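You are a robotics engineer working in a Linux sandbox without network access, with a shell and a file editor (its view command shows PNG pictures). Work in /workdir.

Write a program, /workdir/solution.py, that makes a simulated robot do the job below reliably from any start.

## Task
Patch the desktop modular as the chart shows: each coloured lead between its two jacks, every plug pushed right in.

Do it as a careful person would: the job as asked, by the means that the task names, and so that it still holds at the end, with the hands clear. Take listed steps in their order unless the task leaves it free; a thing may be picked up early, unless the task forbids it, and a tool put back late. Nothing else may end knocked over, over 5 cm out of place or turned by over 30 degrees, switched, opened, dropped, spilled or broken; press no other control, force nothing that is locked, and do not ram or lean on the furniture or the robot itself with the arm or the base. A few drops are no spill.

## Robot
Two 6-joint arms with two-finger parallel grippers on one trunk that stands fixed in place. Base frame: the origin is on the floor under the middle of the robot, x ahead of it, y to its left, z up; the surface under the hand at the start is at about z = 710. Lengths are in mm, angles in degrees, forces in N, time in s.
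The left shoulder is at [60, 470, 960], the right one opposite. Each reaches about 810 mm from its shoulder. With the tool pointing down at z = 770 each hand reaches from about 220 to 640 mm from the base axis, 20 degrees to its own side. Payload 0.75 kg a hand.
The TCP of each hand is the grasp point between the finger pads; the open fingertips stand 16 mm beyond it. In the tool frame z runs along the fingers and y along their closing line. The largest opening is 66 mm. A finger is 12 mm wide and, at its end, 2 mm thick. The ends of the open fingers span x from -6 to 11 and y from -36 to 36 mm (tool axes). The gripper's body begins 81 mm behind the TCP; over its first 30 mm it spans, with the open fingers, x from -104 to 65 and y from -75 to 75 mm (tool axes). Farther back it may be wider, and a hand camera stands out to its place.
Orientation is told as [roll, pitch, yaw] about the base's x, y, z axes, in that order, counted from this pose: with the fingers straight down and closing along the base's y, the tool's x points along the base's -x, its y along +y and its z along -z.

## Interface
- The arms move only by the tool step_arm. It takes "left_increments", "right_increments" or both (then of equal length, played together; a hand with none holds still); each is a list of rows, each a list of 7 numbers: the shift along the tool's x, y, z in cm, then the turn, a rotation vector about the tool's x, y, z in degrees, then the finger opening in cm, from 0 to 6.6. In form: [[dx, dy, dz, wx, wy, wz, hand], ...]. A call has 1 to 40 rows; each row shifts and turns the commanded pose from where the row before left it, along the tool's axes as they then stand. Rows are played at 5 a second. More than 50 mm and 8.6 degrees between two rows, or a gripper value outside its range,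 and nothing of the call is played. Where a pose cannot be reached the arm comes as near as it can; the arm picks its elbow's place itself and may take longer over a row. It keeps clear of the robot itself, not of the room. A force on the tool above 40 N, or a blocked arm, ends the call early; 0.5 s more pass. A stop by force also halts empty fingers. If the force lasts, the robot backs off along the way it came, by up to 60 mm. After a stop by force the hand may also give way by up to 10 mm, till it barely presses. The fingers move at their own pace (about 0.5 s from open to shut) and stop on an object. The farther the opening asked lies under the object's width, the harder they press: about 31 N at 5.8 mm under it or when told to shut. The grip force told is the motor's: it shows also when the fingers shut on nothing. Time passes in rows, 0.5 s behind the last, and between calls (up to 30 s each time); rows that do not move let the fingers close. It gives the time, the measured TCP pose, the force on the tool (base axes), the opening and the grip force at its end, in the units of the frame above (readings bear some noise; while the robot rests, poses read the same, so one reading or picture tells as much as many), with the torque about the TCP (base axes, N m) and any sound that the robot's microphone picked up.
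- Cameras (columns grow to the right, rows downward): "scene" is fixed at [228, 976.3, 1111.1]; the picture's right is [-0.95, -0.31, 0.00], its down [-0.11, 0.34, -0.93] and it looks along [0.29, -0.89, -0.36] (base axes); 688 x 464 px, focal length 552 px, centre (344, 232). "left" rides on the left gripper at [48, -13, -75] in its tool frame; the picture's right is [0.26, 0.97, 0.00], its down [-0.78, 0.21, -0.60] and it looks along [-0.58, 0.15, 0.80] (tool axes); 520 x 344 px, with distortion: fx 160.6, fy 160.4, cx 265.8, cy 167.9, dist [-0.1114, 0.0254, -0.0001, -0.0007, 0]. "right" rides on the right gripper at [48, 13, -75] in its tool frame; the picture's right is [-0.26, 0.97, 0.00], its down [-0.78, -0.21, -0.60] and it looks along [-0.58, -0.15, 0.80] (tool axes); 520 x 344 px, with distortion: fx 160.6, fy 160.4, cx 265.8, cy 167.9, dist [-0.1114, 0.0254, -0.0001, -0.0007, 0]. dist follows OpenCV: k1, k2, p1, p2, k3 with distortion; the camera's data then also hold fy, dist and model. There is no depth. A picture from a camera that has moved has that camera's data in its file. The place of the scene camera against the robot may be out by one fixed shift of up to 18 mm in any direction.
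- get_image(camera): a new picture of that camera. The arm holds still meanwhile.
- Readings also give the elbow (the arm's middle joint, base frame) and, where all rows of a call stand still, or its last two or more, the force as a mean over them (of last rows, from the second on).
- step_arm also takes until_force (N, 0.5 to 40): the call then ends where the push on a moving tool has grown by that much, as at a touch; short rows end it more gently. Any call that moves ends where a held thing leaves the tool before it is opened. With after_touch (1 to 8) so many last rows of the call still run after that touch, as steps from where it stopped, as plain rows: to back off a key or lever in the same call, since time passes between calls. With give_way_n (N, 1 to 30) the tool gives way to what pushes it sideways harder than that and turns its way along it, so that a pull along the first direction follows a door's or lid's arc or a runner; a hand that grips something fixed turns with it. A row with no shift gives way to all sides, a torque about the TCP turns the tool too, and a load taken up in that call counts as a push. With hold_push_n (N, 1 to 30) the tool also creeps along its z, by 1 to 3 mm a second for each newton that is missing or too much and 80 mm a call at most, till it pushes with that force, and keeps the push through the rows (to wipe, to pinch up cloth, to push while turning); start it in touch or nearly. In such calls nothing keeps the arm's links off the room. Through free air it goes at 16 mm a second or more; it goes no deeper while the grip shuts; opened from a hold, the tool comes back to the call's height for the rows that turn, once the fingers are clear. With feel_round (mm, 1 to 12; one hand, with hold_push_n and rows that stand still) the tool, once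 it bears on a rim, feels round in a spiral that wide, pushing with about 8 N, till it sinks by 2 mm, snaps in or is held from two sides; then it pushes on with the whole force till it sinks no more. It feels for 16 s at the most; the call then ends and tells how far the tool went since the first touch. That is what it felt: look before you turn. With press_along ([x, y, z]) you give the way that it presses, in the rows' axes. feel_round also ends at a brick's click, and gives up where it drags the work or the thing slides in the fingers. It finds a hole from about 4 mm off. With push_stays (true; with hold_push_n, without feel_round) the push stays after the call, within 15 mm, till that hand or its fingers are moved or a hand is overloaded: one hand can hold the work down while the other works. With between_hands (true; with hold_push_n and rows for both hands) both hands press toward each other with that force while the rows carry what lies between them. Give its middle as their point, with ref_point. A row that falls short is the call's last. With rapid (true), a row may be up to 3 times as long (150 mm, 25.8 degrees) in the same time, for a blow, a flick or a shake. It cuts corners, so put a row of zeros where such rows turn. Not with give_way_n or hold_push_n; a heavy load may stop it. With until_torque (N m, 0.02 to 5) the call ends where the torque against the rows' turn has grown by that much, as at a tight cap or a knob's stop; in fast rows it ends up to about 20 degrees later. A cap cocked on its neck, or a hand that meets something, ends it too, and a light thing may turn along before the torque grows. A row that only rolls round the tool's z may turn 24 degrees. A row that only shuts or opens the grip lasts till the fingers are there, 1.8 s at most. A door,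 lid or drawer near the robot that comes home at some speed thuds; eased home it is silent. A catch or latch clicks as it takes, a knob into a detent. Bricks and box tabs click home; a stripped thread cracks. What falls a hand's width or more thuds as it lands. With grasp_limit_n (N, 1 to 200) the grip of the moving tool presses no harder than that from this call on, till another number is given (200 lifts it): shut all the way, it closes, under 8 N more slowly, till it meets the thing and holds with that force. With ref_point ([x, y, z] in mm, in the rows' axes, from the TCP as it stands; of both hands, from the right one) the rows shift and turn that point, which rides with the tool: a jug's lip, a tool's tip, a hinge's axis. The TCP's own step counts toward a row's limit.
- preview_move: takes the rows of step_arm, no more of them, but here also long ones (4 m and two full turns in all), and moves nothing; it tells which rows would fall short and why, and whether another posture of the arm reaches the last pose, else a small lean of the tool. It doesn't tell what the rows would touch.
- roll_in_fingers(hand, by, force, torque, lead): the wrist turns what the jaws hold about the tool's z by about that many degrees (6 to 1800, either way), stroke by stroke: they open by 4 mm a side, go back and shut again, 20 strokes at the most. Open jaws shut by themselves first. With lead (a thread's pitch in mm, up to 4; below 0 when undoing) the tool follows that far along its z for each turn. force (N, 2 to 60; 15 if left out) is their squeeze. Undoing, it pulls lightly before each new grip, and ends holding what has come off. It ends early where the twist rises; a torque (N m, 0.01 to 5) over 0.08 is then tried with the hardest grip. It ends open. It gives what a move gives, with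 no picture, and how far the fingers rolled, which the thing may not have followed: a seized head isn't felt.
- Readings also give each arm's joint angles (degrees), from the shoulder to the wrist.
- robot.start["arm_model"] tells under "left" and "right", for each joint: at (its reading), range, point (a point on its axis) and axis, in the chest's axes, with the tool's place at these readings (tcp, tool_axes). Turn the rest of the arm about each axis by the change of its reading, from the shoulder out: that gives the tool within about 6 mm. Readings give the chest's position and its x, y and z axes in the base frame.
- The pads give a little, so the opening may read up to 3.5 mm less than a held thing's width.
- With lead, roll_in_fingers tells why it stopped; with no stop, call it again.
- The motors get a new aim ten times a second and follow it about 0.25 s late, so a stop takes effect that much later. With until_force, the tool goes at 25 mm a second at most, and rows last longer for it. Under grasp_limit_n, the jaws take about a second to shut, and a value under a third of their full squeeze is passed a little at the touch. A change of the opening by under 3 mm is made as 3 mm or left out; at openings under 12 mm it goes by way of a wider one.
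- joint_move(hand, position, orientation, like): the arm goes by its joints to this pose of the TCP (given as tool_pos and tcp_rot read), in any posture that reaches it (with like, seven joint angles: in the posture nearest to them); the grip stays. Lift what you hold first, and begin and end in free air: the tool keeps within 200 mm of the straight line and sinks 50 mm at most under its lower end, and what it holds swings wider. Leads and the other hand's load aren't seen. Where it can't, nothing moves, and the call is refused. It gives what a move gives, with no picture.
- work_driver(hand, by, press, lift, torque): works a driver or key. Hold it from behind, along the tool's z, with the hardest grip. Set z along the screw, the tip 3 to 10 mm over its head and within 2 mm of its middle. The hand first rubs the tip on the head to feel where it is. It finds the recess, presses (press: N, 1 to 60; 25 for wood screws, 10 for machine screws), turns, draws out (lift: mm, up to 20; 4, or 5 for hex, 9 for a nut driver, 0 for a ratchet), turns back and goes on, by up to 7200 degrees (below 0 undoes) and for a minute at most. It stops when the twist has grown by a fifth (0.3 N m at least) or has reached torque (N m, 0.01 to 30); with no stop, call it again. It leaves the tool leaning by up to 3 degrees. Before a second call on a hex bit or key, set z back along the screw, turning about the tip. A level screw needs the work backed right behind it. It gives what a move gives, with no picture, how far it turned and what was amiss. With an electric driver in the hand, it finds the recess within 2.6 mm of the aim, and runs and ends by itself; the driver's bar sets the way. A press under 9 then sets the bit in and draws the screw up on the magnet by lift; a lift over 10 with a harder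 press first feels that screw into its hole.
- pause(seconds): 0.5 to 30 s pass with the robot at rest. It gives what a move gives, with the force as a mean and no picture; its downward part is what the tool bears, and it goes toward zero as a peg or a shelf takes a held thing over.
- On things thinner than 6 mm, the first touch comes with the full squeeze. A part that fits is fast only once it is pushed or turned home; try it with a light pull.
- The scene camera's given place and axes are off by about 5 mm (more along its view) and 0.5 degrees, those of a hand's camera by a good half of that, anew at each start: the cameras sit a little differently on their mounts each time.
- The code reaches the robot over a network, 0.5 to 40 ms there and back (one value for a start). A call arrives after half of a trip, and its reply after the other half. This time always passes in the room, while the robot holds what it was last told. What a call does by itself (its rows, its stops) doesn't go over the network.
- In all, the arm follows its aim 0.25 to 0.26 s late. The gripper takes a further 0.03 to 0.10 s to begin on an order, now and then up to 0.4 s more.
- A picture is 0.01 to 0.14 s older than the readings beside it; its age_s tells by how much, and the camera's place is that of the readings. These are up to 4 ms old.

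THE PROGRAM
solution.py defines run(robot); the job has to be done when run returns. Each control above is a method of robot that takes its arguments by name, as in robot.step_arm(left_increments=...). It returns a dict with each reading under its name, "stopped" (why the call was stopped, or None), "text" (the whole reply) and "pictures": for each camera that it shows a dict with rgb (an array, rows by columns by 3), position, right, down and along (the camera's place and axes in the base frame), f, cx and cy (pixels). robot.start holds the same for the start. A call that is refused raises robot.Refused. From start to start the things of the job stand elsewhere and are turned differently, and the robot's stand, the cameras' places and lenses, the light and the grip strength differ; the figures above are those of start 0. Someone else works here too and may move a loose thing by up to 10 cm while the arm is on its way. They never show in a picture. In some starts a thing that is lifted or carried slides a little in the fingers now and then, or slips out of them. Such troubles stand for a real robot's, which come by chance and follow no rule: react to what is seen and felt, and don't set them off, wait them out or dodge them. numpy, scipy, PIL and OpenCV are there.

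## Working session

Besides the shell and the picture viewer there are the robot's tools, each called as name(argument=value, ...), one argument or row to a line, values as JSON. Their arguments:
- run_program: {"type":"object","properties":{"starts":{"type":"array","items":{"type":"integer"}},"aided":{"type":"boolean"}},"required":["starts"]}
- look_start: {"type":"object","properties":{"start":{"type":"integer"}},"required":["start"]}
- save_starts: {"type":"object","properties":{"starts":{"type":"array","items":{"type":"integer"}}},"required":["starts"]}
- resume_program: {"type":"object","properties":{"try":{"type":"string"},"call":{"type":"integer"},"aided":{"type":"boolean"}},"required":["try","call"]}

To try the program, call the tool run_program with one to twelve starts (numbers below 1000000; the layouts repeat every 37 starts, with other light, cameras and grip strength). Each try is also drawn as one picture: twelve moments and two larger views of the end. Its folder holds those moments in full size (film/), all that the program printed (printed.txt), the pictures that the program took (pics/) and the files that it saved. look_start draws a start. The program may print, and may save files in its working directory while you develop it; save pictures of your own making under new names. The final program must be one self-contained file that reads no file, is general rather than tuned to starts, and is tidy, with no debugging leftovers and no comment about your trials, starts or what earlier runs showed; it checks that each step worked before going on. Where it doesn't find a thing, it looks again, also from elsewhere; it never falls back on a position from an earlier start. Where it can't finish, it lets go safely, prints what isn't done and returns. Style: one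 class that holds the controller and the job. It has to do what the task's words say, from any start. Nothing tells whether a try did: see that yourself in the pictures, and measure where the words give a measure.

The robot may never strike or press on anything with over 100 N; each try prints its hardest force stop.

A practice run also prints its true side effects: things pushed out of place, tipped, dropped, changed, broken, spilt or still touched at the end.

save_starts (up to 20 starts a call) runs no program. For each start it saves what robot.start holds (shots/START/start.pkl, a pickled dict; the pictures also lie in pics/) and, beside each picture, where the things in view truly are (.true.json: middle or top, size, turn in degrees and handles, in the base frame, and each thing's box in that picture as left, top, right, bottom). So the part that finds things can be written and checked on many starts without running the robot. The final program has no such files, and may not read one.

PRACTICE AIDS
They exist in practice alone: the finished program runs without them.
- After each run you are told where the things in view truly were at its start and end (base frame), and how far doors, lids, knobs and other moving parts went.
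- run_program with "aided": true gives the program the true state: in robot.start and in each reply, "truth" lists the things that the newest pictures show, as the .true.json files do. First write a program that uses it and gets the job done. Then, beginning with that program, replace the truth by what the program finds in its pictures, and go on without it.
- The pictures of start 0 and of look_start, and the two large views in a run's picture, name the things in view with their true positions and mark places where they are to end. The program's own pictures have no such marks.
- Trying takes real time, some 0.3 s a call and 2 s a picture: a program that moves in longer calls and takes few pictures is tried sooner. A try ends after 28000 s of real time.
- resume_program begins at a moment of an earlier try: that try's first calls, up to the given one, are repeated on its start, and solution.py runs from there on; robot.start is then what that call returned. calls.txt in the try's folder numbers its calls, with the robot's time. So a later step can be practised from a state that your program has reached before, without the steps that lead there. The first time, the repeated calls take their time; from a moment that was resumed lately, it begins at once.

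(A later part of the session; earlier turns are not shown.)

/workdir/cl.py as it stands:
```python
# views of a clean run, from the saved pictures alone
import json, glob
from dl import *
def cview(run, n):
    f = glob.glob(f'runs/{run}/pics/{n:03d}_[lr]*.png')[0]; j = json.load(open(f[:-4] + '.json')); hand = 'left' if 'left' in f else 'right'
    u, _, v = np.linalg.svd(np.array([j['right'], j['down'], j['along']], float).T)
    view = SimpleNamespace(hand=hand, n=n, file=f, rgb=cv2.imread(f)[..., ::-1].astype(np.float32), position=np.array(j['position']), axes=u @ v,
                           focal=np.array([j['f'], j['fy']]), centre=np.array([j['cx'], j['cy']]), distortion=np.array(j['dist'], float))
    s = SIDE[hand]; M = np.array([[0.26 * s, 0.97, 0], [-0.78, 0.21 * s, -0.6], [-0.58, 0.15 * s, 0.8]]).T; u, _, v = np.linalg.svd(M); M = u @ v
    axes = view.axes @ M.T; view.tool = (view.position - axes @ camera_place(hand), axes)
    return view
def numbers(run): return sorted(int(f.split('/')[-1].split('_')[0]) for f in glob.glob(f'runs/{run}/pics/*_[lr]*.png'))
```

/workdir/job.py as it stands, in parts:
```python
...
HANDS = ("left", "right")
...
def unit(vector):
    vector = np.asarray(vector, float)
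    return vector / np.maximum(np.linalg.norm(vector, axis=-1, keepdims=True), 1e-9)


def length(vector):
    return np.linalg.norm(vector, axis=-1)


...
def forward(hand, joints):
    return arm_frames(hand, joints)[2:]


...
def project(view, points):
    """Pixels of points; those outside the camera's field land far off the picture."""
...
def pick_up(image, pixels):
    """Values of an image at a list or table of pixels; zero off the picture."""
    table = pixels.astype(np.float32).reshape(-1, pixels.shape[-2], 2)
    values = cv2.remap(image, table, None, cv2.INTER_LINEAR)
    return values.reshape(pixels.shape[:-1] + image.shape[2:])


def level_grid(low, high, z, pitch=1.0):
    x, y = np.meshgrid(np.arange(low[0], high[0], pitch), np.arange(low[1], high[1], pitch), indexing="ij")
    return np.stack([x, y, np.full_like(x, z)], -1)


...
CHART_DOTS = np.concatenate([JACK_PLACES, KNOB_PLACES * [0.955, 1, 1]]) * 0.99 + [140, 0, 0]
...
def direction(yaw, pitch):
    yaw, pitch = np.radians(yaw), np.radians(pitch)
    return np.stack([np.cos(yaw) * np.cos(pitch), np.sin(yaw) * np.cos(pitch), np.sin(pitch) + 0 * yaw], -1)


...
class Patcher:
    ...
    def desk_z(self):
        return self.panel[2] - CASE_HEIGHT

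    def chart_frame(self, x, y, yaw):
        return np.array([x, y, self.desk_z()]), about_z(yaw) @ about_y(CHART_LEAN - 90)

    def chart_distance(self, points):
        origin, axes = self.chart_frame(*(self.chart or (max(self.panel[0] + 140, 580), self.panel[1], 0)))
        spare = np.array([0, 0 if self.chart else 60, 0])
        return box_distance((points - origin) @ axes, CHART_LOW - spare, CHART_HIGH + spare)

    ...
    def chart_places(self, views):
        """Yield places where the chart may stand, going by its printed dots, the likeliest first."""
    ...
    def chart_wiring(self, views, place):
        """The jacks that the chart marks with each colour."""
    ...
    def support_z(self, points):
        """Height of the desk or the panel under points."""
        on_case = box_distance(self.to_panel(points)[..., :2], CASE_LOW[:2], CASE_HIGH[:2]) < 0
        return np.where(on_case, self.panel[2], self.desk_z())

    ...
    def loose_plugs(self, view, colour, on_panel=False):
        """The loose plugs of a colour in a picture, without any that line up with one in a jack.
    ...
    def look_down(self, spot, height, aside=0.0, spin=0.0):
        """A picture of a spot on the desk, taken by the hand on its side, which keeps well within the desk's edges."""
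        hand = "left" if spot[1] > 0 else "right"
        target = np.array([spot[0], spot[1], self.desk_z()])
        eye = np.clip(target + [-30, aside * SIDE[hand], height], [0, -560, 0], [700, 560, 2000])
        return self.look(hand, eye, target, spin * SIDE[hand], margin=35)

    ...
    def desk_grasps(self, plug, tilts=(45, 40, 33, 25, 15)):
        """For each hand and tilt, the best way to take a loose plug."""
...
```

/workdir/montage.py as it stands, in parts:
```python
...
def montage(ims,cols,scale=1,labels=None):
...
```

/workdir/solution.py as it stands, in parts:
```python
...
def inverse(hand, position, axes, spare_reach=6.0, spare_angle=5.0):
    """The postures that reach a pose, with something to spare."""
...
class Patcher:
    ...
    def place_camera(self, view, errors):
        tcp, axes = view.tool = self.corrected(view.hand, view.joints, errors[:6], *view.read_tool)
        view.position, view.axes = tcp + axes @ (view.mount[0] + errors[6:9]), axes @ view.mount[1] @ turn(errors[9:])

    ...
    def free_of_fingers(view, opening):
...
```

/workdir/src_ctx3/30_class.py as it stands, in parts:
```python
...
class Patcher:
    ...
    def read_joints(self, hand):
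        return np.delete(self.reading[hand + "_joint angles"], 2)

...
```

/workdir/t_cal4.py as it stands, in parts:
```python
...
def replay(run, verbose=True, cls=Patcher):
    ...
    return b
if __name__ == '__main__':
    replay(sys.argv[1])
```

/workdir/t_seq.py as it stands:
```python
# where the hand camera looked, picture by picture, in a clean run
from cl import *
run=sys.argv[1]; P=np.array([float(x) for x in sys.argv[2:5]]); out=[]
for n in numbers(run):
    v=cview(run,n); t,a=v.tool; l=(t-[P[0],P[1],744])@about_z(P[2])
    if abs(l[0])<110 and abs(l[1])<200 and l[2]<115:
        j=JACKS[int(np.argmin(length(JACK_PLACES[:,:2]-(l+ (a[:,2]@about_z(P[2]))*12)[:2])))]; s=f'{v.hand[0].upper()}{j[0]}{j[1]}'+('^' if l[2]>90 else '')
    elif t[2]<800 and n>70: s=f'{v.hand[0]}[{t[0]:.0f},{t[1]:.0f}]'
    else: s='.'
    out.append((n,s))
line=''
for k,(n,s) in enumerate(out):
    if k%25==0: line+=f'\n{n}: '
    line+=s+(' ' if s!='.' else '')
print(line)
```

View /workdir/runs/041_start325/film.png

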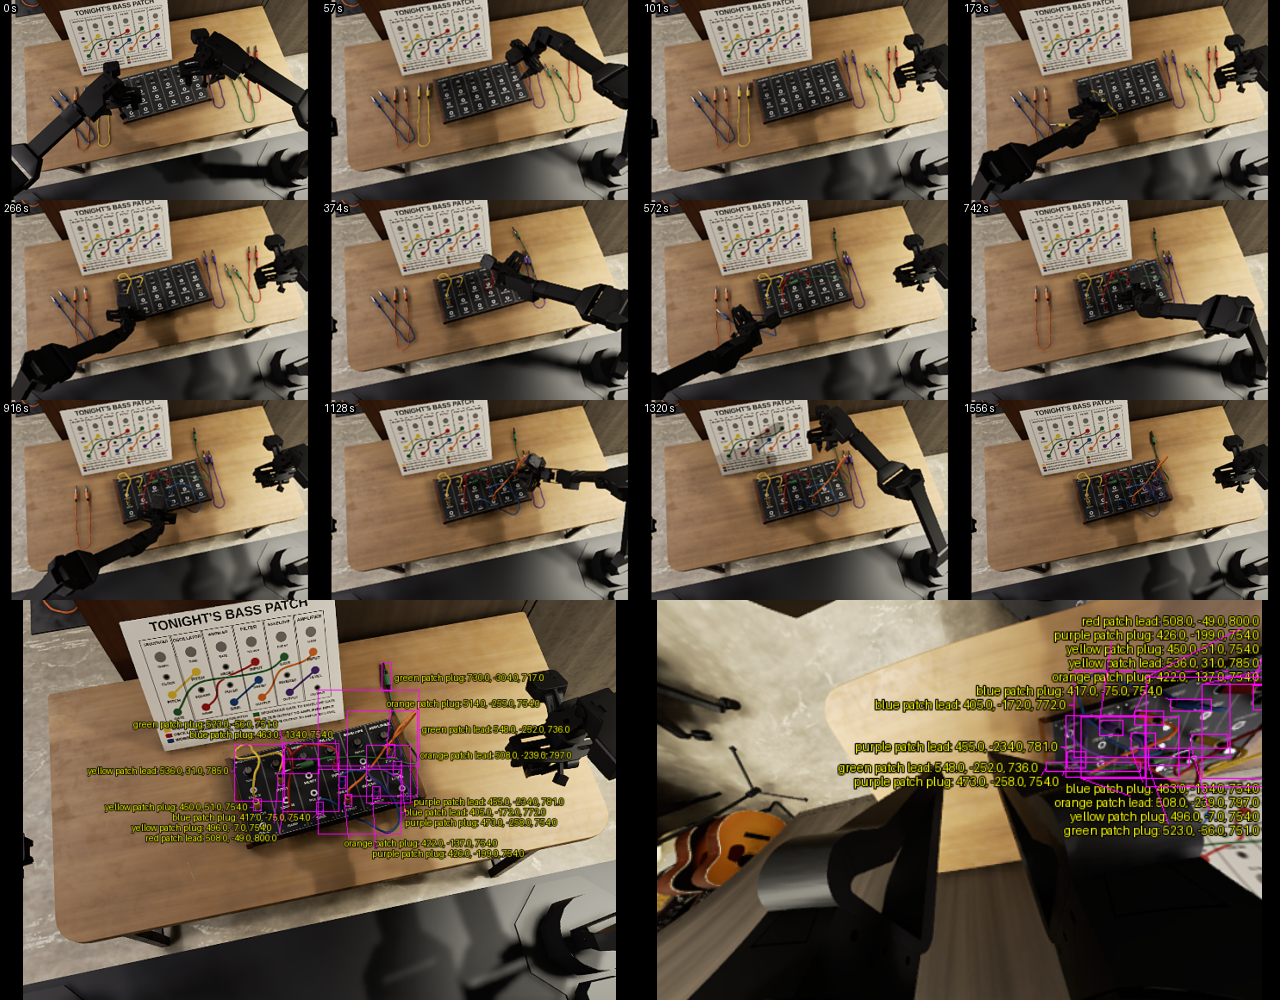

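```bash
cd /workdir && python3 t_seq.py 041_start325 463 -103 4.3 && sed -n 1322,1345p solution.py && sed -n 1383,1412p solution.py && sed -n 1428,1612p solution.py
```

```text
0: ....L11^ ...L12^ L22^ L02 ..R41^ ...R42^ .R52 .....
76: ..l[492,168] l[517,163] ..L01^ ..l[382,141] l[389,162] L10^ L10 L10 L02 L01 ..r[541,-509] r[567,-520] .R51^ ..r[572,-428] 
270: r[583,-451] .R30^ R52 R12 R12 R31 R30 L12 L12 ..l[495,327] l[518,341] .L02^ ..l[415,208] R02 .R51 ...
537: r[648,-391] r[661,-399] .R31^ R52 R22^ .R22 R22 R32 R31 L22 L22 ..l[493,216] l[521,215] ..L02^ ...l[402,157] l[409,181] 
828: L32^ R02 R50 R50 R32 R32 R51 R50 R51 R50 R51 R50 .........R30 ..r[546,-342] 
1049: r[572,-342] .R51^ ..r[451,-371] r[465,-396] R42^ R42 R52 R51 R42 R42 .R30 .R30 .R30^ .R30^ 
    # ---- Choosing how to move a plug

    def rate_way(self, hand, axes, positions, opening, but=None, tips_touch=False):
        """Rate a straight approach through some TCP positions: (merit, postures at its start), or None."""
        postures = [inverse(hand, position, axes, 10) for position in positions]
        if not all(postures):
            return None
        starts = []
        for way in ([min(found, key=lambda q: np.abs(q - start).sum()) for found in postures] for start in postures[0]):
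            bend = np.abs(np.array(way)[:, 4]).min()
            if bend > 9 and np.abs(np.diff(way, axis=0)).max() < 45:
                starts.append(way[0])
        if not starts:
            return None
        local = np.concatenate([finger_points(opening), BODY_POINTS])
        spare = 9.0 * tips_touch * (local[:, 2:] > 0) * UP
        points = np.concatenate([local @ axes.T + position + spare for position in positions[-2:]])
        room = self.room_distance(points, but).min()
        if room < 2:
            return None
        cables = self.plug_distance(points, but, 30, 35)
        stretch = length(positions[-1] - HAND_LENGTH * axes[:, 2] - SHOULDER * [1, -SIDE[hand], 1])
        merit = (min(room, 12) / 12 + 0.6 * min(bend, 28) / 28 - 1.4 * np.clip((stretch - 500) / 90, 0, 1) ** 2
                 + 0.5 * np.tanh(np.minimum(cables, 0).mean() / 1.5))

    @staticmethod
    def desk_way(plug, tilt, roll, aside):
        """Hold, tool axes and TCP positions for taking a loose plug, with the hand rolled and shifted to one side of it."""
        hold = make_hold(tilt, False)
        outward = turn(roll * plug.axis) @ unit(UP - plug.axis * plug.axis[2])
        axes = hold_axes(plug.axis, outward, tilt)
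        tcp = plug.centre - axes @ hold.centre + aside * unit(axes[:, 1] * [1, 1, 0])
        return hold, axes, [tcp + 55 * UP - 25 * plug.axis, tcp + 22 * UP, tcp]

    def desk_grasps(self, plug, tilts=(45, 40, 33, 25, 15)):
        """For each hand and tilt, the best way to take a loose plug."""
        for hand, tilt in itertools.product(HANDS, tilts):
            best = None
            for roll, aside in ((0, 0), (0, 3), (10, 0), (10, 3), (19, 1), (19, 4), (27, 5)):
                cost = (roll / 24) ** 2 + aside / 15 + ((45 - tilt) / 22) ** 2 / (1 + (45 - tilt) / 45)
                for side in (1, -1)[:1 + (roll + aside > 0)] if best is None or best.merit < 1.5 - cost else ():
                    hold, axes, positions = self.desk_way(plug, tilt, side * roll, side * aside)
                    rating = self.rate_way(hand, axes, positions, PLUG_OPENING, tips_touch=True)
                    mark = hand, plug.colour, tilt, side * roll
                    merit = rating[0] - cost - 0.3 * self.setbacks[mark] if rating else None
                    if rating and (best is None or merit > best.merit):
                        best = SimpleNamespace(hand=hand, plug=plug, jack=None, hold=hold, lean=(side * roll, side * aside),
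                                               mark=mark, postures=rating[1], merit=merit)
            if best:
                best.merit -= 0.4 * self.misses_at(plug)
                yield best

    def jack_grasps(self, jack, sweep=0):
        """For each hand and tilt, the best way to take a plug that stands in a jack.

    def is_hopeless(self, jack):
        """Whether a plug has been pushed in vain so often that it had better be drawn out and put in afresh."""
        return self.setbacks["push", jack] % 8 == 7 and not self.signs[jack]

    def dragged(self, place, jack):
        """Where a loose plug ends up when the other end of its lead is taken to a jack."""
        offset = (place - self.jack_place(jack)) * [1, 1, 0]
        return place - unit(offset) * max(length(offset) - LEAD_DRAG, 0)

    def drag_risk(self, place, jack):
        """From 0 to 1, how likely a loose plug is dragged to an awkward place when its lead goes to a jack."""
        if length((place - self.jack_place(jack))[:2]) < LEAD_DRAG - 30:
            return 0.0
        place = self.dragged(place, jack)
        beside_case = box_distance(self.to_panel(place)[:2], CASE_LOW[:2], CASE_HIGH[:2])
        return float(np.clip(max(135 - beside_case, 110 - self.chart_distance(place)) / 60, 0, 1))

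    def crowding(self, place, colour):
        """How much the other leads' loose plugs are in the way at a place."""
        return sum(max(1 - length(place - other) / 90, 0)
                   for name, others in self.last_seen.items() if name != colour for other in others)

    def landing_place(self, hand, colour):
        """A free place on a hand's side of the modular for the hanging end of a lead."""
        def cost(place):
            return (2 * self.crowding(place, colour) + max(100 - self.chart_distance(place + [40, 0, 0]), 0) / 30
                    + abs(place[0] - 500) / 150 + max(place[0] - 590, 0) / 30 + abs(self.to_panel(place)[1]) / 100)

        places = [self.from_panel(np.array([x, y * SIDE[hand], BARREL_RADIUS - CASE_HEIGHT]))
                  for x in range(20, 221, 20) for y in (340, 355, 370)]
        return min(places, key=cost)

    def tether(self, place, colour):
        """How far a place is from the jack in which a lead has a plug."""
        return max((length(place - self.jack_place(jack)) for jack in self.jacks_with(colour)), default=0)

    def resting_places(self, hand, colour):
        """Yield places beside the modular where the held plug can be laid and easily taken again, the best first."""
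        hold, now = self.held[hand], self.pose(hand)[0]
        options = []
        for x, y, yaw in itertools.product(range(-20, 181, 40), (-340, -300, -265, 265, 300, 340), range(-60, 61, 20)):
            centre, axis = self.from_panel(np.array([x, y, BARREL_RADIUS - CASE_HEIGHT])), direction(yaw, 0.0)
            if (self.tether(centre + PLUG_BACK * axis, colour) < LEAD_SPAN and centre[0] > 400
                    and self.chart_distance(centre + PLUG_TIP * axis) > 35):
                cost = 3 * self.crowding(centre, colour) + length(centre - now) / 300 + abs(yaw) / 100 - abs(y) / 150
                options.append((cost + self.setbacks["laid", x, y], len(options), centre, axis, ("laid", x, y)))
        for _, _, centre, axis, mark in sorted(options):
            axes = hold_axes(axis, UP, hold.values[0])
            axes = swing(axes @ hold.axis, axis) @ axes
            tcp = centre - axes @ hold.centre
            rating = self.rate_way(hand, axes, [tcp + rise * UP for rise in (60, 22, 0)], PLUG_OPENING, tips_touch=True)
            if rating and any(self.desk_grasps(SimpleNamespace(centre=centre, axis=axis, colour=colour), (40,))):
                self.setbacks[mark] += 1
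                yield SimpleNamespace(centre=centre, axes=axes, postures=rating[1])

    def showing_postures(self, hand, colour):
        """Postures in which the hand's camera sees the held plug's shaft against the bare desk, the handiest first."""
        hold, (now, axes) = self.held[hand], self.pose(hand)
        options, course = [], heading(axes[:, 2])
        for x, y, yaw, pitch in itertools.product((-30, 30, 90), range(-270, 271, 60), range(-100, 101, 25), (0, 20)):
            centre, axis = self.from_panel(np.array([x, y, 135.0 + 2 * pitch])), direction(yaw, pitch)
            axes = hold_axes(axis, direction(yaw, pitch + 90), hold.values[0])
            tcp = centre - axes @ hold.centre
            eye = tcp + axes @ camera_place(hand)
            sights = centre + np.outer((-15, 15, 50), axis) - eye
            behind = eye + sights * (self.desk_z() - eye[2]) / np.minimum(sights[:, 2:], -1)
            beside_case = box_distance(self.to_panel(behind)[:, :2], CASE_LOW[:2], CASE_HIGH[:2])
            tether = self.tether(centre + PLUG_BACK * axis - 50 * UP, colour)
            if (tether < LEAD_SPAN and beside_case[1:].min() > 40 and self.chart_distance(behind).min() > 30
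                    and box_distance(behind[:, :2], DESK_LOW, DESK_HIGH).max() < -20):
                cost = (length(tcp - now) + (abs(yaw) + abs(wrap(yaw - course))) / 2 + 5 * pitch
                        + 150 * (beside_case[0] < 45) + 4 * max(tether - 220, 0))
                options.append((cost, len(options), tcp, axes))
        for _, _, tcp, axes in sorted(options):
            postures = [q for q in inverse(hand, tcp, axes, 10) if abs(q[4]) > 9 and self.clearance(hand, q) > 30]
            if postures:
                yield postures

    def span(self, jack, other):
        return length(self.jack_place(jack) - self.jack_place(other))

    def rate_jacks(self, colour):
        """What it costs a hand to visit a jack while the lead's other end is in another, as a function of those three,
        and a table of what all moves cost from each jack to each of the lead's own. A move without any trouble costs 1.
        """
        ways = {}
        for hand, jack in itertools.product(HANDS, JACKS):
            holds = [make_hold(tilt, True) for tilt in (46, 36) if self.standing.get(jack, colour) == colour]
            ways[hand, jack] = next(filter(None, (list(self.jack_approaches(hand, jack, hold, PLUG_OPENING)) for hold in holds)), [])

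        @functools.cache
        def visit(hand, jack, other):
            end = self.jack_place(other)
            return min((FULL_MERIT - way.merit + self.hooking(way, jack, end) for way in ways[hand, jack]), default=np.inf)

        routes = collections.defaultdict(lambda: np.inf)
        for target, other in itertools.permutations(self.wiring[colour]):
            routes[target, target] = 0.0
            stops = [jack for jack in JACKS if jack == target or jack not in self.standing and 0 < self.span(jack, other) < LEAD_SPAN]
            for hand in HANDS * 2:
                onward = 1 + min(visit(hand, stop, other) + routes[stop, target] for stop in stops)
                for jack in itertools.filterfalse(self.is_home, JACKS):
                    routes[jack, target] = min(routes[jack, target], visit(hand, jack, other) + onward)
        return visit, routes

    def cost_after(self, colour, jack, partner, visit, routes):
        """The cost of the moves that a lead still needs with one plug in a jack.

        Its partner is the jack in which the other plug stands, or the place where that lies.
        """
        costs = []
        for target, other in itertools.permutations(self.wiring[colour]):
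            if isinstance(partner, tuple):
                span = self.span(jack, partner)
                rest = routes[partner, other] + (span / LEAD_SPAN) ** 2 / 4 if span < LEAD_SPAN else np.inf
            else:
                hand = "left" if self.to_panel(partner)[1] > 0 else "right"
                stops = [stop for stop in JACKS if 0 < self.span(stop, jack) < LEAD_SPAN]
                rest = (1 + 4 * (1 + self.setbacks["hoist", colour]) * self.drag_risk(partner, jack)
                        + min(visit(hand, stop, jack) + routes[stop, other] for stop in stops))
            costs.append(routes[jack, target] + rest + self.span(jack, target) / 2000)
        return min(costs)

    def best_move(self, colour, choices):
        """The cheapest move among some choices, or None.

        A choice has the grasps of one plug and its partner, or None for that if the lead is to be hoisted.
        """
        best, ratings = None, self.rate_jacks(colour)
        for grasps, partner in choices:
            for hand in {grasp.hand for grasp in grasps}:
                end = self.landing_place(hand, colour) if partner is None else partner
                ends = [self.jack_place(end) if isinstance(end, tuple) else end]
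                jacks = [jack for jack in JACKS if jack not in self.standing or partner is None and jack == grasps[0].jack]
                options = [(self.cost_after(colour, jack, end, *ratings) + FULL_MERIT - grasp.merit, jack, grasp)
                           for jack in jacks for grasp in grasps if grasp.hand == hand]
                for cost, jack, grasp in sorted(options, key=lambda option: option[0]):
                    approach = cost < (best.cost if best else np.inf) and self.jack_approach(hand, jack, grasp.hold, ends)
                    if approach and (best is None or cost + FULL_MERIT - approach.merit < best.cost):
                        best = SimpleNamespace(grasp=grasp, jack=jack, hoist=partner is None,
                                               cost=cost + FULL_MERIT - approach.merit)
        return best

    def may_hoist(self, colour, times):
        """Whether a lead can be hoisted by a plug that stands in a jack, and has been so less than some times."""
        return self.setbacks["hoist", colour] < times and any(not self.is_home(jack) for jack in self.jacks_with(colour))

    def plan_move(self, colour):
        """The best next move for a lead: a grasp, the jack to take the plug to, and whether to hoist the lead on the way.

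        No plug is pushed home while the other end is loose: by a plug that just stands, the lead can still be hoisted.
        The plug that has stood longer is pushed first, since it may have been pulled out meanwhile.
        """
        jacks = self.jacks_with(colour)
        if any(self.standing.get(jack, colour) != colour for jack in self.wiring[colour]):
            return None
        if set(jacks) == set(self.wiring[colour]):
            moves = [SimpleNamespace(grasp=grasp, jack=jack, hoist=False,
                                     cost=self.setbacks["push", jack] + rank / 2 - grasp.merit / 4)
                     for rank, jack in enumerate(jacks) if not self.is_home(jack) for grasp in self.push_grasps(jack)]
            return min(moves, key=lambda move: move.cost, default=None)
        if len(jacks) == 2:
            return self.best_move(colour, [(list(self.jack_grasps(jack)), other) for jack, other in itertools.permutations(jacks)
                                           if jack not in self.wiring[colour]])
        hoists, may_hoist = self.setbacks["hoist", colour], self.may_hoist(colour, 4)
        plugs = [] if colour in self.entangled else self.find_plugs(colour, thorough=not may_hoist)
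        self.entangled.discard(colour)
        grasps = [[grasp for grasp in self.desk_grasps(plug) if not may_hoist or grasp.merit > 0.5 - 0.25 * hoists] for plug in plugs]
        move = self.best_move(colour, [(some, jacks[0] if jacks else None) for some in grasps])
        if not move and not may_hoist:
            grasps = [grasp for plug in plugs for grasp in self.desk_grasps(plug, (33, 18, 3, -15, -30))]
            move = grasps and SimpleNamespace(grasp=max(grasps, key=lambda grasp: grasp.merit), jack=None, hoist=not jacks)
        return move or self.best_move(colour, [(list(self.jack_grasps(jack)), None) for jack in jacks])

    def spare_jacks(self, hand, colour, source):
        """Free jacks in which the held plug could stand, the one that it came from first."""
        merits = {}
        for jack in JACKS:
            if jack not in self.standing and self.tether(self.jack_place(jack), colour) < LEAD_SPAN:
                approach = self.jack_approach(hand, jack, self.held[hand], self.other_ends(colour))
                if approach:
                    merits[jack] = approach.merit + (jack == source) - length(self.jack_place(jack) - self.pose(hand)[0]) / 500
        return sorted(merits, key=merits.get, reverse=True)
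```

```bash
cd /workdir && python3 - <<'E'
from cl import *
run='041_start325'
N=numbers(run)
for n in N:
    if 195<n<300 or n>905 and n<1050 or n>1290:
        v=cview(run,n); print(n,v.hand[0],v.position.round(),end=' | ')
print(N[-1])
E
tail -32 runs/041_start325/calls.txt | tr '\n' ';'; sed -n 1672,1702p solution.py; sed -n 1885,1905p solution.py; sed -n 600,643p solution.py
```

```text
201 l [350.  46. 784.] | 210 r [ 558. -541.  964.] | 212 r [ 556. -446.  906.] | 214 r [ 520. -515.  870.] | 223 r [ 546. -525.  870.] | 233 r [ 425. -499.  998.] | 239 r [ 375. -227.  852.] | 256 r [ 542. -439.  968.] | 258 r [ 550. -394.  908.] | 261 r [ 553. -420.  874.] | 270 r [ 565. -444.  874.] | 274 r [ 520. -342.  977.] | 280 r [405. -96. 857.] | 914 r [ 310. -114.  781.] | 920 r [ 435. -339.  812.] | 941 r [ 446. -322.  783.] | 946 r [ 390. -235.  824.] | 985 r [ 412. -234.  801.] | 990 r [ 401. -196.  825.] | 1010 r [ 424. -201.  799.] | 1013 r [ 414. -211.  987.] | 1015 r [ 488. -419.  966.] | 1017 r [ 449. -402.  967.] | 1019 r [ 589. -389.  961.] | 1021 r [ 433. -555.  967.] | 1023 r [ 575. -552.  966.] | 1025 r [ 320. -424.  972.] | 1027 r [ 632. -478.  980.] | 1030 r [ 526. -196.  966.] | 1032 r [ 482. -141.  901.] | 1037 r [ 574. -372.  964.] | 1039 r [ 572. -447.  903.] | 1041 r [ 528. -353.  867.] | 1049 r [ 554. -354.  867.] | 1188
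1099 1509.7 s step_arm;1100 1510.5 s step_arm;1101 1511.2 s step_arm;1102 1511.9 s step_arm;1103 1515.8 s step_arm;1104 1516.7 s step_arm;1105 1517.4 s step_arm;1106 1518.9 s step_arm;1107 1518.9 s get_image;1108 1520.9 s step_arm;1109 1523.2 s step_arm;1110 1525.7 s step_arm;1111 1525.7 s get_image;1112 1528.6 s step_arm;1113 1528.6 s get_image;1114 1532.5 s step_arm;1115 1532.5 s get_image;1116 1535.3 s step_arm;1117 1535.3 s get_image;1118 1539.2 s step_arm;1119 1539.2 s get_image;1120 1542.1 s step_arm;1121 1542.1 s get_image;1122 1546.0 s step_arm;1123 1546.0 s get_image;1124 1548.9 s step_arm;1125 1548.9 s get_image;1126 1551.4 s step_arm;1127 1552.6 s step_arm;1128 1553.7 s step_arm;1129 1554.8 s step_arm;1130 1556.3 s step_arm;    def take_loose(self, grasp, colour):
        """Pick a plug off the desk or the panel. One that lies on another cable is left, while it can still be hoisted away."""
        hand, plug, tilt = grasp.hand, grasp.plug, grasp.hold.values[0]
        self.grip[hand] = PLUG_OPENING
        if not self.travel_to_any(hand, grasp.postures):
            return False
        view = self.view_in_colour(hand, colour)
        plug = self.fit_lying([view], plug.values, (5, 5, 0, 4, 0))
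        if plug.score < 0.8 or length(plug.centre - grasp.plug.centre) > 14 or not has_colour(view, plug.centre, plug.axis):
            return False
        if self.may_hoist(colour, 2) and self.shows_cable_at(view, plug):
            self.entangled.add(colour)
            return False
        hold, axes, positions = self.desk_way(plug, tilt, *grasp.lean)
        aim = positions[-1] + axes @ hold.pad
        if self.guide(hand, hold.pad, aim + 18 * UP, self.wrist_for(hand, hold.pad, aim, axes), 2.0):
            down = self.guide(hand, hold.pad, aim + 8 * UP, tolerance=2.0) and self.lower(hand, hold.pad, aim, (-1, 2, 4), 2.2) > -6
            if down or self.wedge_in(hand, hold.pad, aim, self.free_side(view, plug)):
                if grasp.lean[0]:
                    self.set_grip(hand, 17.0)
                    self.lower(hand, hold.pad, self.point_of(hand, hold.pad), (5,), 0)
                self.close_on(hand, plug.centre, plug.axis, fussy=self.misses_at(plug) < 2)
        self.shift(hand, 60 * UP, stride=12, rest=2)
        if not (self.held[hand] and self.has_barrel(hand)):
            return False
        hold = self.measure_hold(hand, colour)
        if not (is_firm(hold) and hold.metal > 0.55 and abs(hold.values[0] - tilt) < 6):
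            self.inspect_hold(hand, colour)
        return self.has_barrel(hand) and self.held[hand].paint > 0.2

    def arrive_at(self, hand, jack, step):
        self.lift_off(hand, jack)
        return self.has_barrel(hand)

    def hoist(self, hand, colour):
        """Lift the held plug until its lead hangs free, and set the other end down where it is easy to take."""
        wanted, now = self.landing_place(hand, colour), self.joints(hand)
        stray = self.last_seen[colour][0] - self.landed[colour] if colour in self.landed and self.last_seen[colour] else 0 * UP
        place = wanted - np.clip(stray / 2, -45, 45) * [1, 0.5, 0] * (length(stray) < 220)
        postures = next(filter(None, (inverse(hand, place + [-40, 0, 300], hold_axes(direction(yaw * SIDE[hand], 0.0), UP, 50))
                                      for yaw in (0, -15, 15, -30, 30))), None)
        if postures:
            middle = min(postures, key=lambda q: np.abs(q - now).sum())
            top, *way = [placed(hand, middle, place + offset * [1, SIDE[hand], 1]) for offset in HOIST_WAY]
            if self.travel(hand, top):
                self.play(hand, [self.command[hand]], rest=8)
                self.go(hand, way, stride=15, rest=2)
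                self.last_seen[colour], self.landed[colour], self.failed_picks[colour] = [wanted], place, []
                if self.has_barrel(hand) and not is_firm(self.measure_hold(hand, colour)):
                    self.inspect_hold(hand, colour)

    def hover(self, hand, jack):
    def desk_z(self):
        return self.panel[2] - CASE_HEIGHT

    def chart_frame(self, x, y, yaw):
        return np.array([x, y, self.desk_z()]), about_z(yaw) @ about_y(CHART_LEAN - 90)

    def chart_distance(self, points):
        origin, axes = self.chart_frame(*(self.chart or (max(self.panel[0] + 140, 580), self.panel[1], 0)))
        spare = np.array([0, 0 if self.chart else 60, 0])
        return box_distance((points - origin) @ axes, CHART_LOW - spare, CHART_HIGH + spare)

    def room_distance(self, points, but=None):
        """Distance of each point from the furniture, the modular, the chart and the plugs in all jacks but one."""
        local = self.to_panel(points)
        distances = [points[:, 2] - self.desk_z(), box_distance(points, STAND_LOW, STAND_HIGH), self.chart_distance(points),
                     box_distance(local, CASE_LOW, CASE_HIGH), post_distance(local, KNOB_PLACES, 13, 20),
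                     self.plug_distance(points, but)]
        return np.min(distances, axis=0)

    def plug_distance(self, points, but=None, radius=BARREL_RADIUS, rise=0.0):
        """Distance of each point from the plugs in the jacks, or from a wider space for their cables."""
        jacks = [jack for jack in self.standing if jack != but]
        if not jacks:
            return np.full(len(points), 1000.0)
        heights = [PLUG_TIP - PLUG_BACK - self.depth_in(jack) + rise for jack in jacks]
        return post_distance(self.to_panel(points), JACK_PLACES[[JACKS.index(jack) for jack in jacks]], radius, heights)

    def is_home(self, jack):
        """Whether the plug in a jack has snapped in easily, or there are two other signs that it is right in."""
        return jack in self.snapped or self.signs[jack] >= 2

    def depth_in(self, jack):
        return HOME if jack in self.snapped else self.depths[jack]

    def clearance(self, hand, joints):
        """How far a hand and what it holds are from everything else."""
        tcp, axes = forward(hand, joints)
        hold = self.held[hand]
        load = [hold.centre + PLUG_POINTS[:, None] * hold.axis] if hold else []
        points = np.concatenate([finger_points(self.grip[hand]), BODY_POINTS] + load)
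        return self.room_distance(points @ axes.T + tcp).min()

    # ---- Moving
```

```bash
cd /workdir && cat > t_325.py <<'E'
from t_cal4 import *
import io,contextlib
run='041_start325'
with contextlib.redirect_stdout(io.StringIO()): b=replay(run,False)
def pic(n,op=66.):
    v=cview(run,n); h=v.hand; tcp,axes=v.tool; v.read_tool=(tcp,axes); v.mount=((v.position-tcp)@axes,axes.T@v.axes)
    v.joints=min(inverse(h,tcp,axes,0,0),key=lambda q:abs(q[3])); b.place_camera(v,b.errors[h]); v.free=b.free_of_fingers(v,op); return v
if __name__=='__main__':
    ims=[];lab=[]
    for n in (214,233,239,256,1013,1019,1027,1030,1032):
        ims.append(cv2.imread(cview(run,n).file)); lab.append(n)
    cv2.imwrite('v.png',montage(ims,3,0.82,lab))
E
python3 t_325.py; sed -n 1035,1085p solution.py
```

```text
    def chart_places(self, views):
        """Yield places where the chart may stand, going by its printed dots, the likeliest first."""
        maps = []
        for view in views:
            dark = -np.log(view.rgb.min(-1) + 30)
            paper = cv2.morphologyEx(dark, cv2.MORPH_OPEN, np.ones((15, 15)))
            dots = cv2.GaussianBlur(dark - paper, (0, 0), 1.5)
            maps.append((dots - cv2.GaussianBlur(dots, (0, 0), 6)) * view.free)

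        def score(places):
            yaw = np.radians(places[:, 2:])
            sheet = CHART_DOTS @ about_y(CHART_LEAN - 90).T
            dots = np.stack([places[:, :1] + sheet[:, 0] * np.cos(yaw) - sheet[:, 1] * np.sin(yaw),
                             places[:, 1:2] + sheet[:, 0] * np.sin(yaw) + sheet[:, 1] * np.cos(yaw),
                             self.desk_z() + sheet[:, 2] + 0 * yaw], -1)
            return sum(np.minimum(pick_up(dotted, project(view, dots)), 0.4).mean(1) for view, dotted in zip(views, maps))

        places = block(np.arange(120, 400, 5) + self.panel[0], np.arange(-150, 151, 5) + self.panel[1], range(-12, 13, 3))
        scores = np.concatenate([score(some) for some in np.array_split(places, 10)])
        for _ in range(4):
            place = climb(score, places[scores.argmax()], (3, 3, 1.5))[0]
            scores[length((places - places[scores.argmax()])[:, :2]) < 25] = -np.inf
            yield tuple(place)

    def chart_wiring(self, views, place):
        """The jacks that the chart marks with each colour."""
        origin, axes = self.chart_frame(*place)
        spots = (CHART_DOTS[:len(JACKS), None] + block((-3, 0, 3), (-3, 0, 3), (0,))) @ axes.T + origin
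        seen = np.array([pick_up(view.free, project(view, spots)).min(1) > 0.99 for view in views])
        tints = np.array([pick_up(self.tints(view), project(view, spots)).mean(1) for view in views])
        tints = (tints * seen[..., None]).sum(0) / np.maximum(seen.sum(0), 1)[:, None]
        wiring = {}
        for jack, value in zip(JACKS, tints):
            if length(value) > 0.25:
                wiring.setdefault(max(COLOURS, key=lambda name: unit(COLOURS[name]) @ value), []).append(jack)
        return wiring if seen.any(0).all() and wiring and all(len(pair) == 2 for pair in wiring.values()) else None

    def read_chart(self):
        views = []
        for hand, y, z in [(hand, y, z) for y, z in ((30, 860), (-60, 890), (90, 840)) for hand in HANDS[::-1]]:
            y = self.panel[1] + y * SIDE[hand]
            view = self.look(hand, [440, y + 30 * SIDE[hand], 1010], [740, y, z])
            views += [view] if view else []
            for place in self.chart_places(views) if view and len(views) >= 2 else ():
                wiring = self.chart_wiring(views, place)
                if wiring:
                    self.chart = place
                    return wiring
        raise GiveUp("the chart could not be read")
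```

View /workdir/v.png

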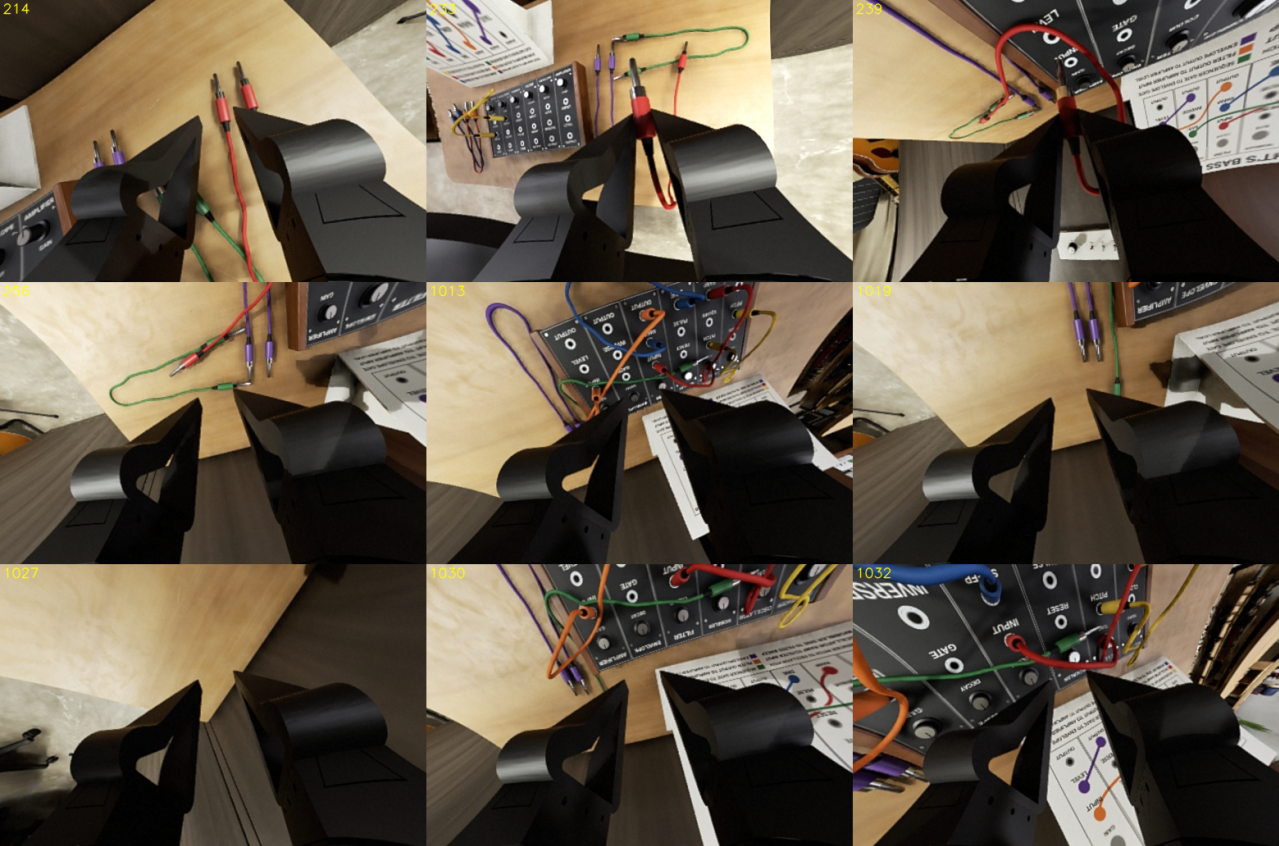

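```bash
cd /workdir && cat > t_325b.py <<'E'
from t_325 import *
N=[n for n in numbers(run) if n>0]; k=len(b.all_views)
views=[pic(n) for n in N[k:k+2]]
for place in b.chart_places(views):
    w=b.chart_wiring(views,place)
    if w: b.chart=place; b.wiring=w; break
print(np.round(b.chart,1), b.panel.round(1))
b.standing={j:c for c,js in b.wiring.items() for j in js if c!='green'}; b.snapped=set(b.standing); b.setbacks=collections.Counter(); b.failed_picks=collections.defaultdict(list); b.last_seen={}; b.missed=collections.Counter()
for c,ax in (((730,-304,717),direction(-4.,0.)),((523,-56,751),direction(99.,0.))):
    plug=SimpleNamespace(centre=np.array(c,float)+[0,0,b.panel[2]-744],axis=ax,colour='green')
    print(c,[(g.hand,g.mark[2:],round(g.merit,2)) for g in b.desk_grasps(plug)],[(g.hand,g.mark[2:],round(g.merit,2)) for g in b.desk_grasps(plug,(33,18,3,-15,-30))])
for n in (1013,1015,1017,1019,1027,1030,1032): print(n,[(p.centre.round(),round(p.score,2)) for p in b.loose_plugs(pic(n),'green',True)])
# coverage of the search
def fake_picture(h):
    v=cview(run,1019 if h=='right' else 6); tcp,axes=v.tool; mount=((v.position-tcp)@axes,axes.T@v.axes)
    v.joints=b.read_joints[h]; v.read_tool=forward(h,v.joints); v.mount=mount; b.place_camera(v,b.errors[h]); v.free=b.free_of_fingers(v,b.grip[h]); return v
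b.picture=fake_picture; b.grip={h:26. for h in HANDS}
G=level_grid((270,-700),(810,700),717,10.)
def cover(spots):
    C=np.zeros(G.shape[:2])
    for x,y,spin in spots:
        for side in (1,-1):
            v=b.look_down((x,b.panel[1]+y*side),260,spin=spin)
            if not v: print('no view',x,y,side); continue
            P=G.copy(); P[...,2]=b.support_z(G)+7
            free=ndimage.minimum_filter(v.free,21,mode='constant'); s=unit(P-v.position)
            C+=(pick_up(free,project(v,P))>0.99)&(length(P-v.position)<400)&(s[...,2]<-0.6)&((P-v.position)@v.axes[:,2]>0)
    return C
def draw(C):
    im=np.zeros(C.shape+(3,),np.uint8); im[C==0]=(0,0,200); im[C==1]=(0,200,200); im[C>1]=(0,160,0); im[b.chart_distance(G+[0,0,5])<0]=200; im[b.support_z(G)>b.desk_z()]//=2
    return cv2.resize(im[::-1,::-1],None,fx=6,fy=6,interpolation=cv2.INTER_NEAREST)
OLD=((620, 290, 0), (600, 480, 0), (480, 300, 0), (460, 480, 0), (340, 320, -90), (720, 380, 0), (560, 100, 0), (400, 100, 0), (310, 100, -90))
NEW=eval(sys.argv[1]) if len(sys.argv)>1 else ()
cv2.imwrite('v.png',np.vstack([draw(cover(OLD)),np.full((8,840,3),255,np.uint8),draw(cover(OLD+NEW))]))
E
python3 t_325b.py "((790,250,0),(790,480,0),(620,620,0),(400,620,0))"
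```

```text
Traceback (most recent call last):
  File "/workdir/t_325b.py", line 7, in <module>
    print(np.round(b.chart,1), b.panel.round(1))
          ~~~~~~~~^^^^^^^^^^^
TypeError: unsupported operand type(s) for *: 'NoneType' and 'float'
```

View /workdir/v.png

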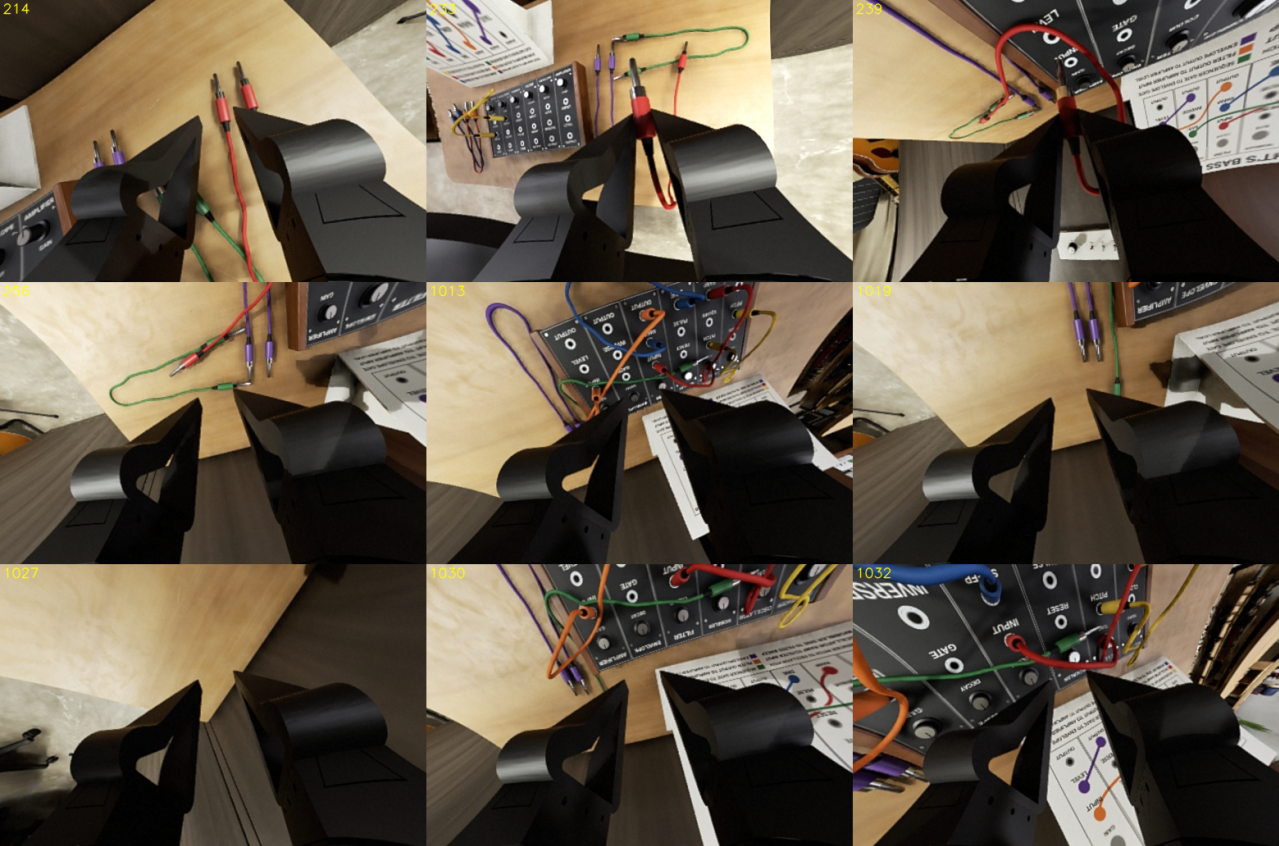

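```bash
cd /workdir && python3 - <<'E'
from t_325 import *
N=[n for n in numbers(run) if n>0]; k=len(b.all_views); print(k,[v.n for v in b.all_views],b.panel)
for n in N[k-2:k+7]:
    v=cview(run,n); print(n,v.hand,v.position.round(),v.axes[:,2].round(2),[q.round() for q in inverse(v.hand,*v.tool,0,0)])
E
```

```text
18 [6, 8, 10, 13, 15, 18, 20, 23, 25, 29, 32, 34, 37, 39, 42, 46, 48, 51] [ 457.29 -106.57  741.82    3.91]
48 right [ 305. -147.  951.] [ 0.24  0.46 -0.85] [array([ 69.,  20., 110., -56.,  48., -36.]), array([ 69.,  20., 110., 124., -48., 144.])]
51 right [ 391. -270.  908.] [ 0.2  -0.06 -0.98] [array([ 20.,  15., 134., 104.,  20.,  16.]), array([  20.,   15.,  134.,  -76.,  -20., -164.])]
54 right [ 435. -158. 1013.] [1.   0.06 0.07] [array([ 43.,  14.,  98., -65.,  28.,  80.]), array([  43.,   14.,   98.,  115.,  -28., -100.])]
60 left [ 440.  -53. 1011.] [1.   0.   0.06] [array([ 58.,  52.,  34., -47.,  56.,  66.]), array([  58.,   52.,   34.,  133.,  -56., -114.])]
64 right [ 494. -434.  987.] [ 0.59 -0.08 -0.8 ] [array([ 3., 28., 78.,  2., 73., -2.])]
68 left [491. 222. 988.] [ 0.58  0.11 -0.81] [array([25., 38., 60.,  3., 80., 26.])]
72 right [ 614. -528.  984.] [ 0.4  -0.42 -0.81] [array([-11.,  56.,  29.,   6.,  91.,  31.]), array([ -11.,   56.,   29., -174.,  -91., -149.])]
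76 left [514. 166. 967.] [ 0.58  0.12 -0.81] [array([29., 53., 38.,  3., 87., 31.])]
78 left [507. 218. 906.] [ 0.6  -0.25 -0.76] [array([21., 44., 69., 30., 59.,  4.])]
```

```bash
cd /workdir && python3 - <<'E'
from t_325 import *
views=[pic(n) for n in (54,60)]
ims=[]
for place in b.chart_places(views):
    print(np.round(place,1),b.chart_wiring(views,place))
print([v.position for v in views])
E
```

```text
[627.5  29.7  -1.3] None
[625.5 -32.1  -1.2] None
[623.5 -93.4  -1.4] None
[625.3   2.7  -2.7] None
[array([ 438.75, -169.79, 1007.9 ]), array([ 443.57,  -48.2 , 1008.07])]
```

```bash
cd /workdir && python3 - <<'E'
from t_325 import *
views=[pic(n) for n in (54,60)]
P=list(b.chart_places(views)); ims=[]
for v in views:
    im=cv2.resize(cv2.imread(v.file),None,fx=2.4,fy=2.4,interpolation=cv2.INTER_CUBIC)
    for place,col in zip(P[:3],((255,0,0),(0,160,0),(0,0,255))):
        o,a=b.chart_frame(*place)
        for p in project(v,CHART_DOTS@a.T+o): cv2.circle(im,tuple((p*2.4+0.7).astype(int)),2,col,-1)
    ims.append(im[:520])
cv2.imwrite('v.png',np.vstack(ims))
E
```

```text
(no output)
```

View /workdir/v.png

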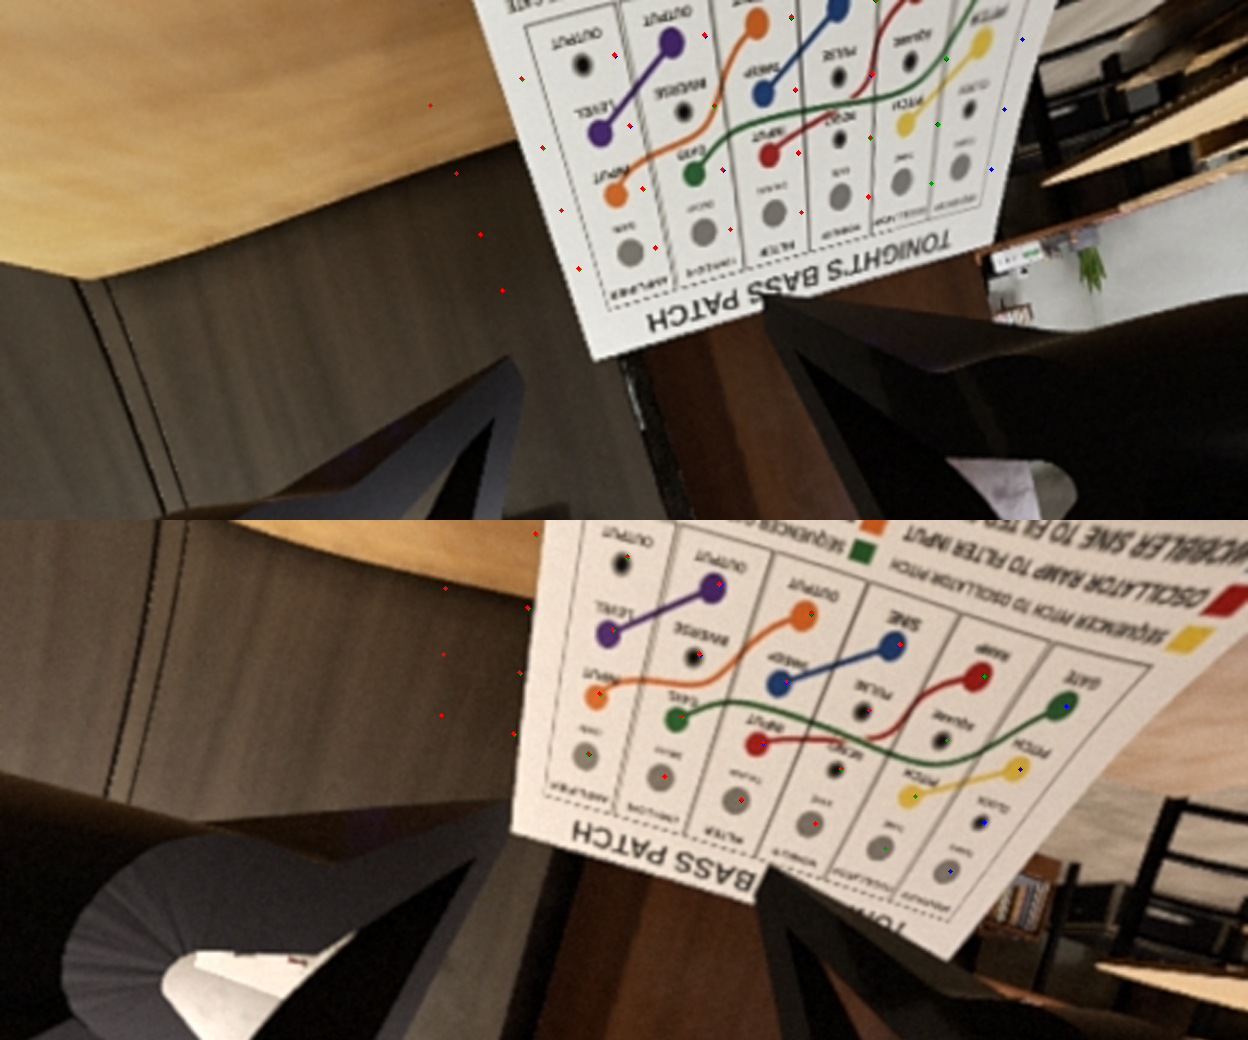

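```bash
cd /workdir && python3 - <<'E'
s=open('t_325b.py').read()
i=s.index("N=[n for"); j=s.index("print(np.round(b.chart")
s=s[:i]+"b.chart=(627.5,29.7,-1.3); b.wiring={'yellow':[(0,1),(1,0)],'green':[(0,2),(4,0)],'red':[(1,2),(3,0)],'blue':[(2,2),(3,1)],'orange':[(3,2),(5,0)],'purple':[(4,2),(5,1)]}\n"+s[j:]
open('t_325b.py','w').write(s)
E
python3 t_325b.py "((790,250,0),(790,480,0),(620,620,0),(400,620,0))"
```

```text
[627.5  29.7  -1.3] [ 457.3 -106.6  741.8    3.9]
(730, -304, 717) [('right', (33, 10), np.float64(0.08))] [('right', (33, 10), np.float64(0.08))]
(523, -56, 751) [] []
1013 [(array([518., -59., 749.]), 1.19)]
1015 []
1017 []
1019 []
1027 []
1030 [(array([520., -59., 749.]), 1.25)]
1032 [(array([520., -60., 749.]), 1.39)]
```

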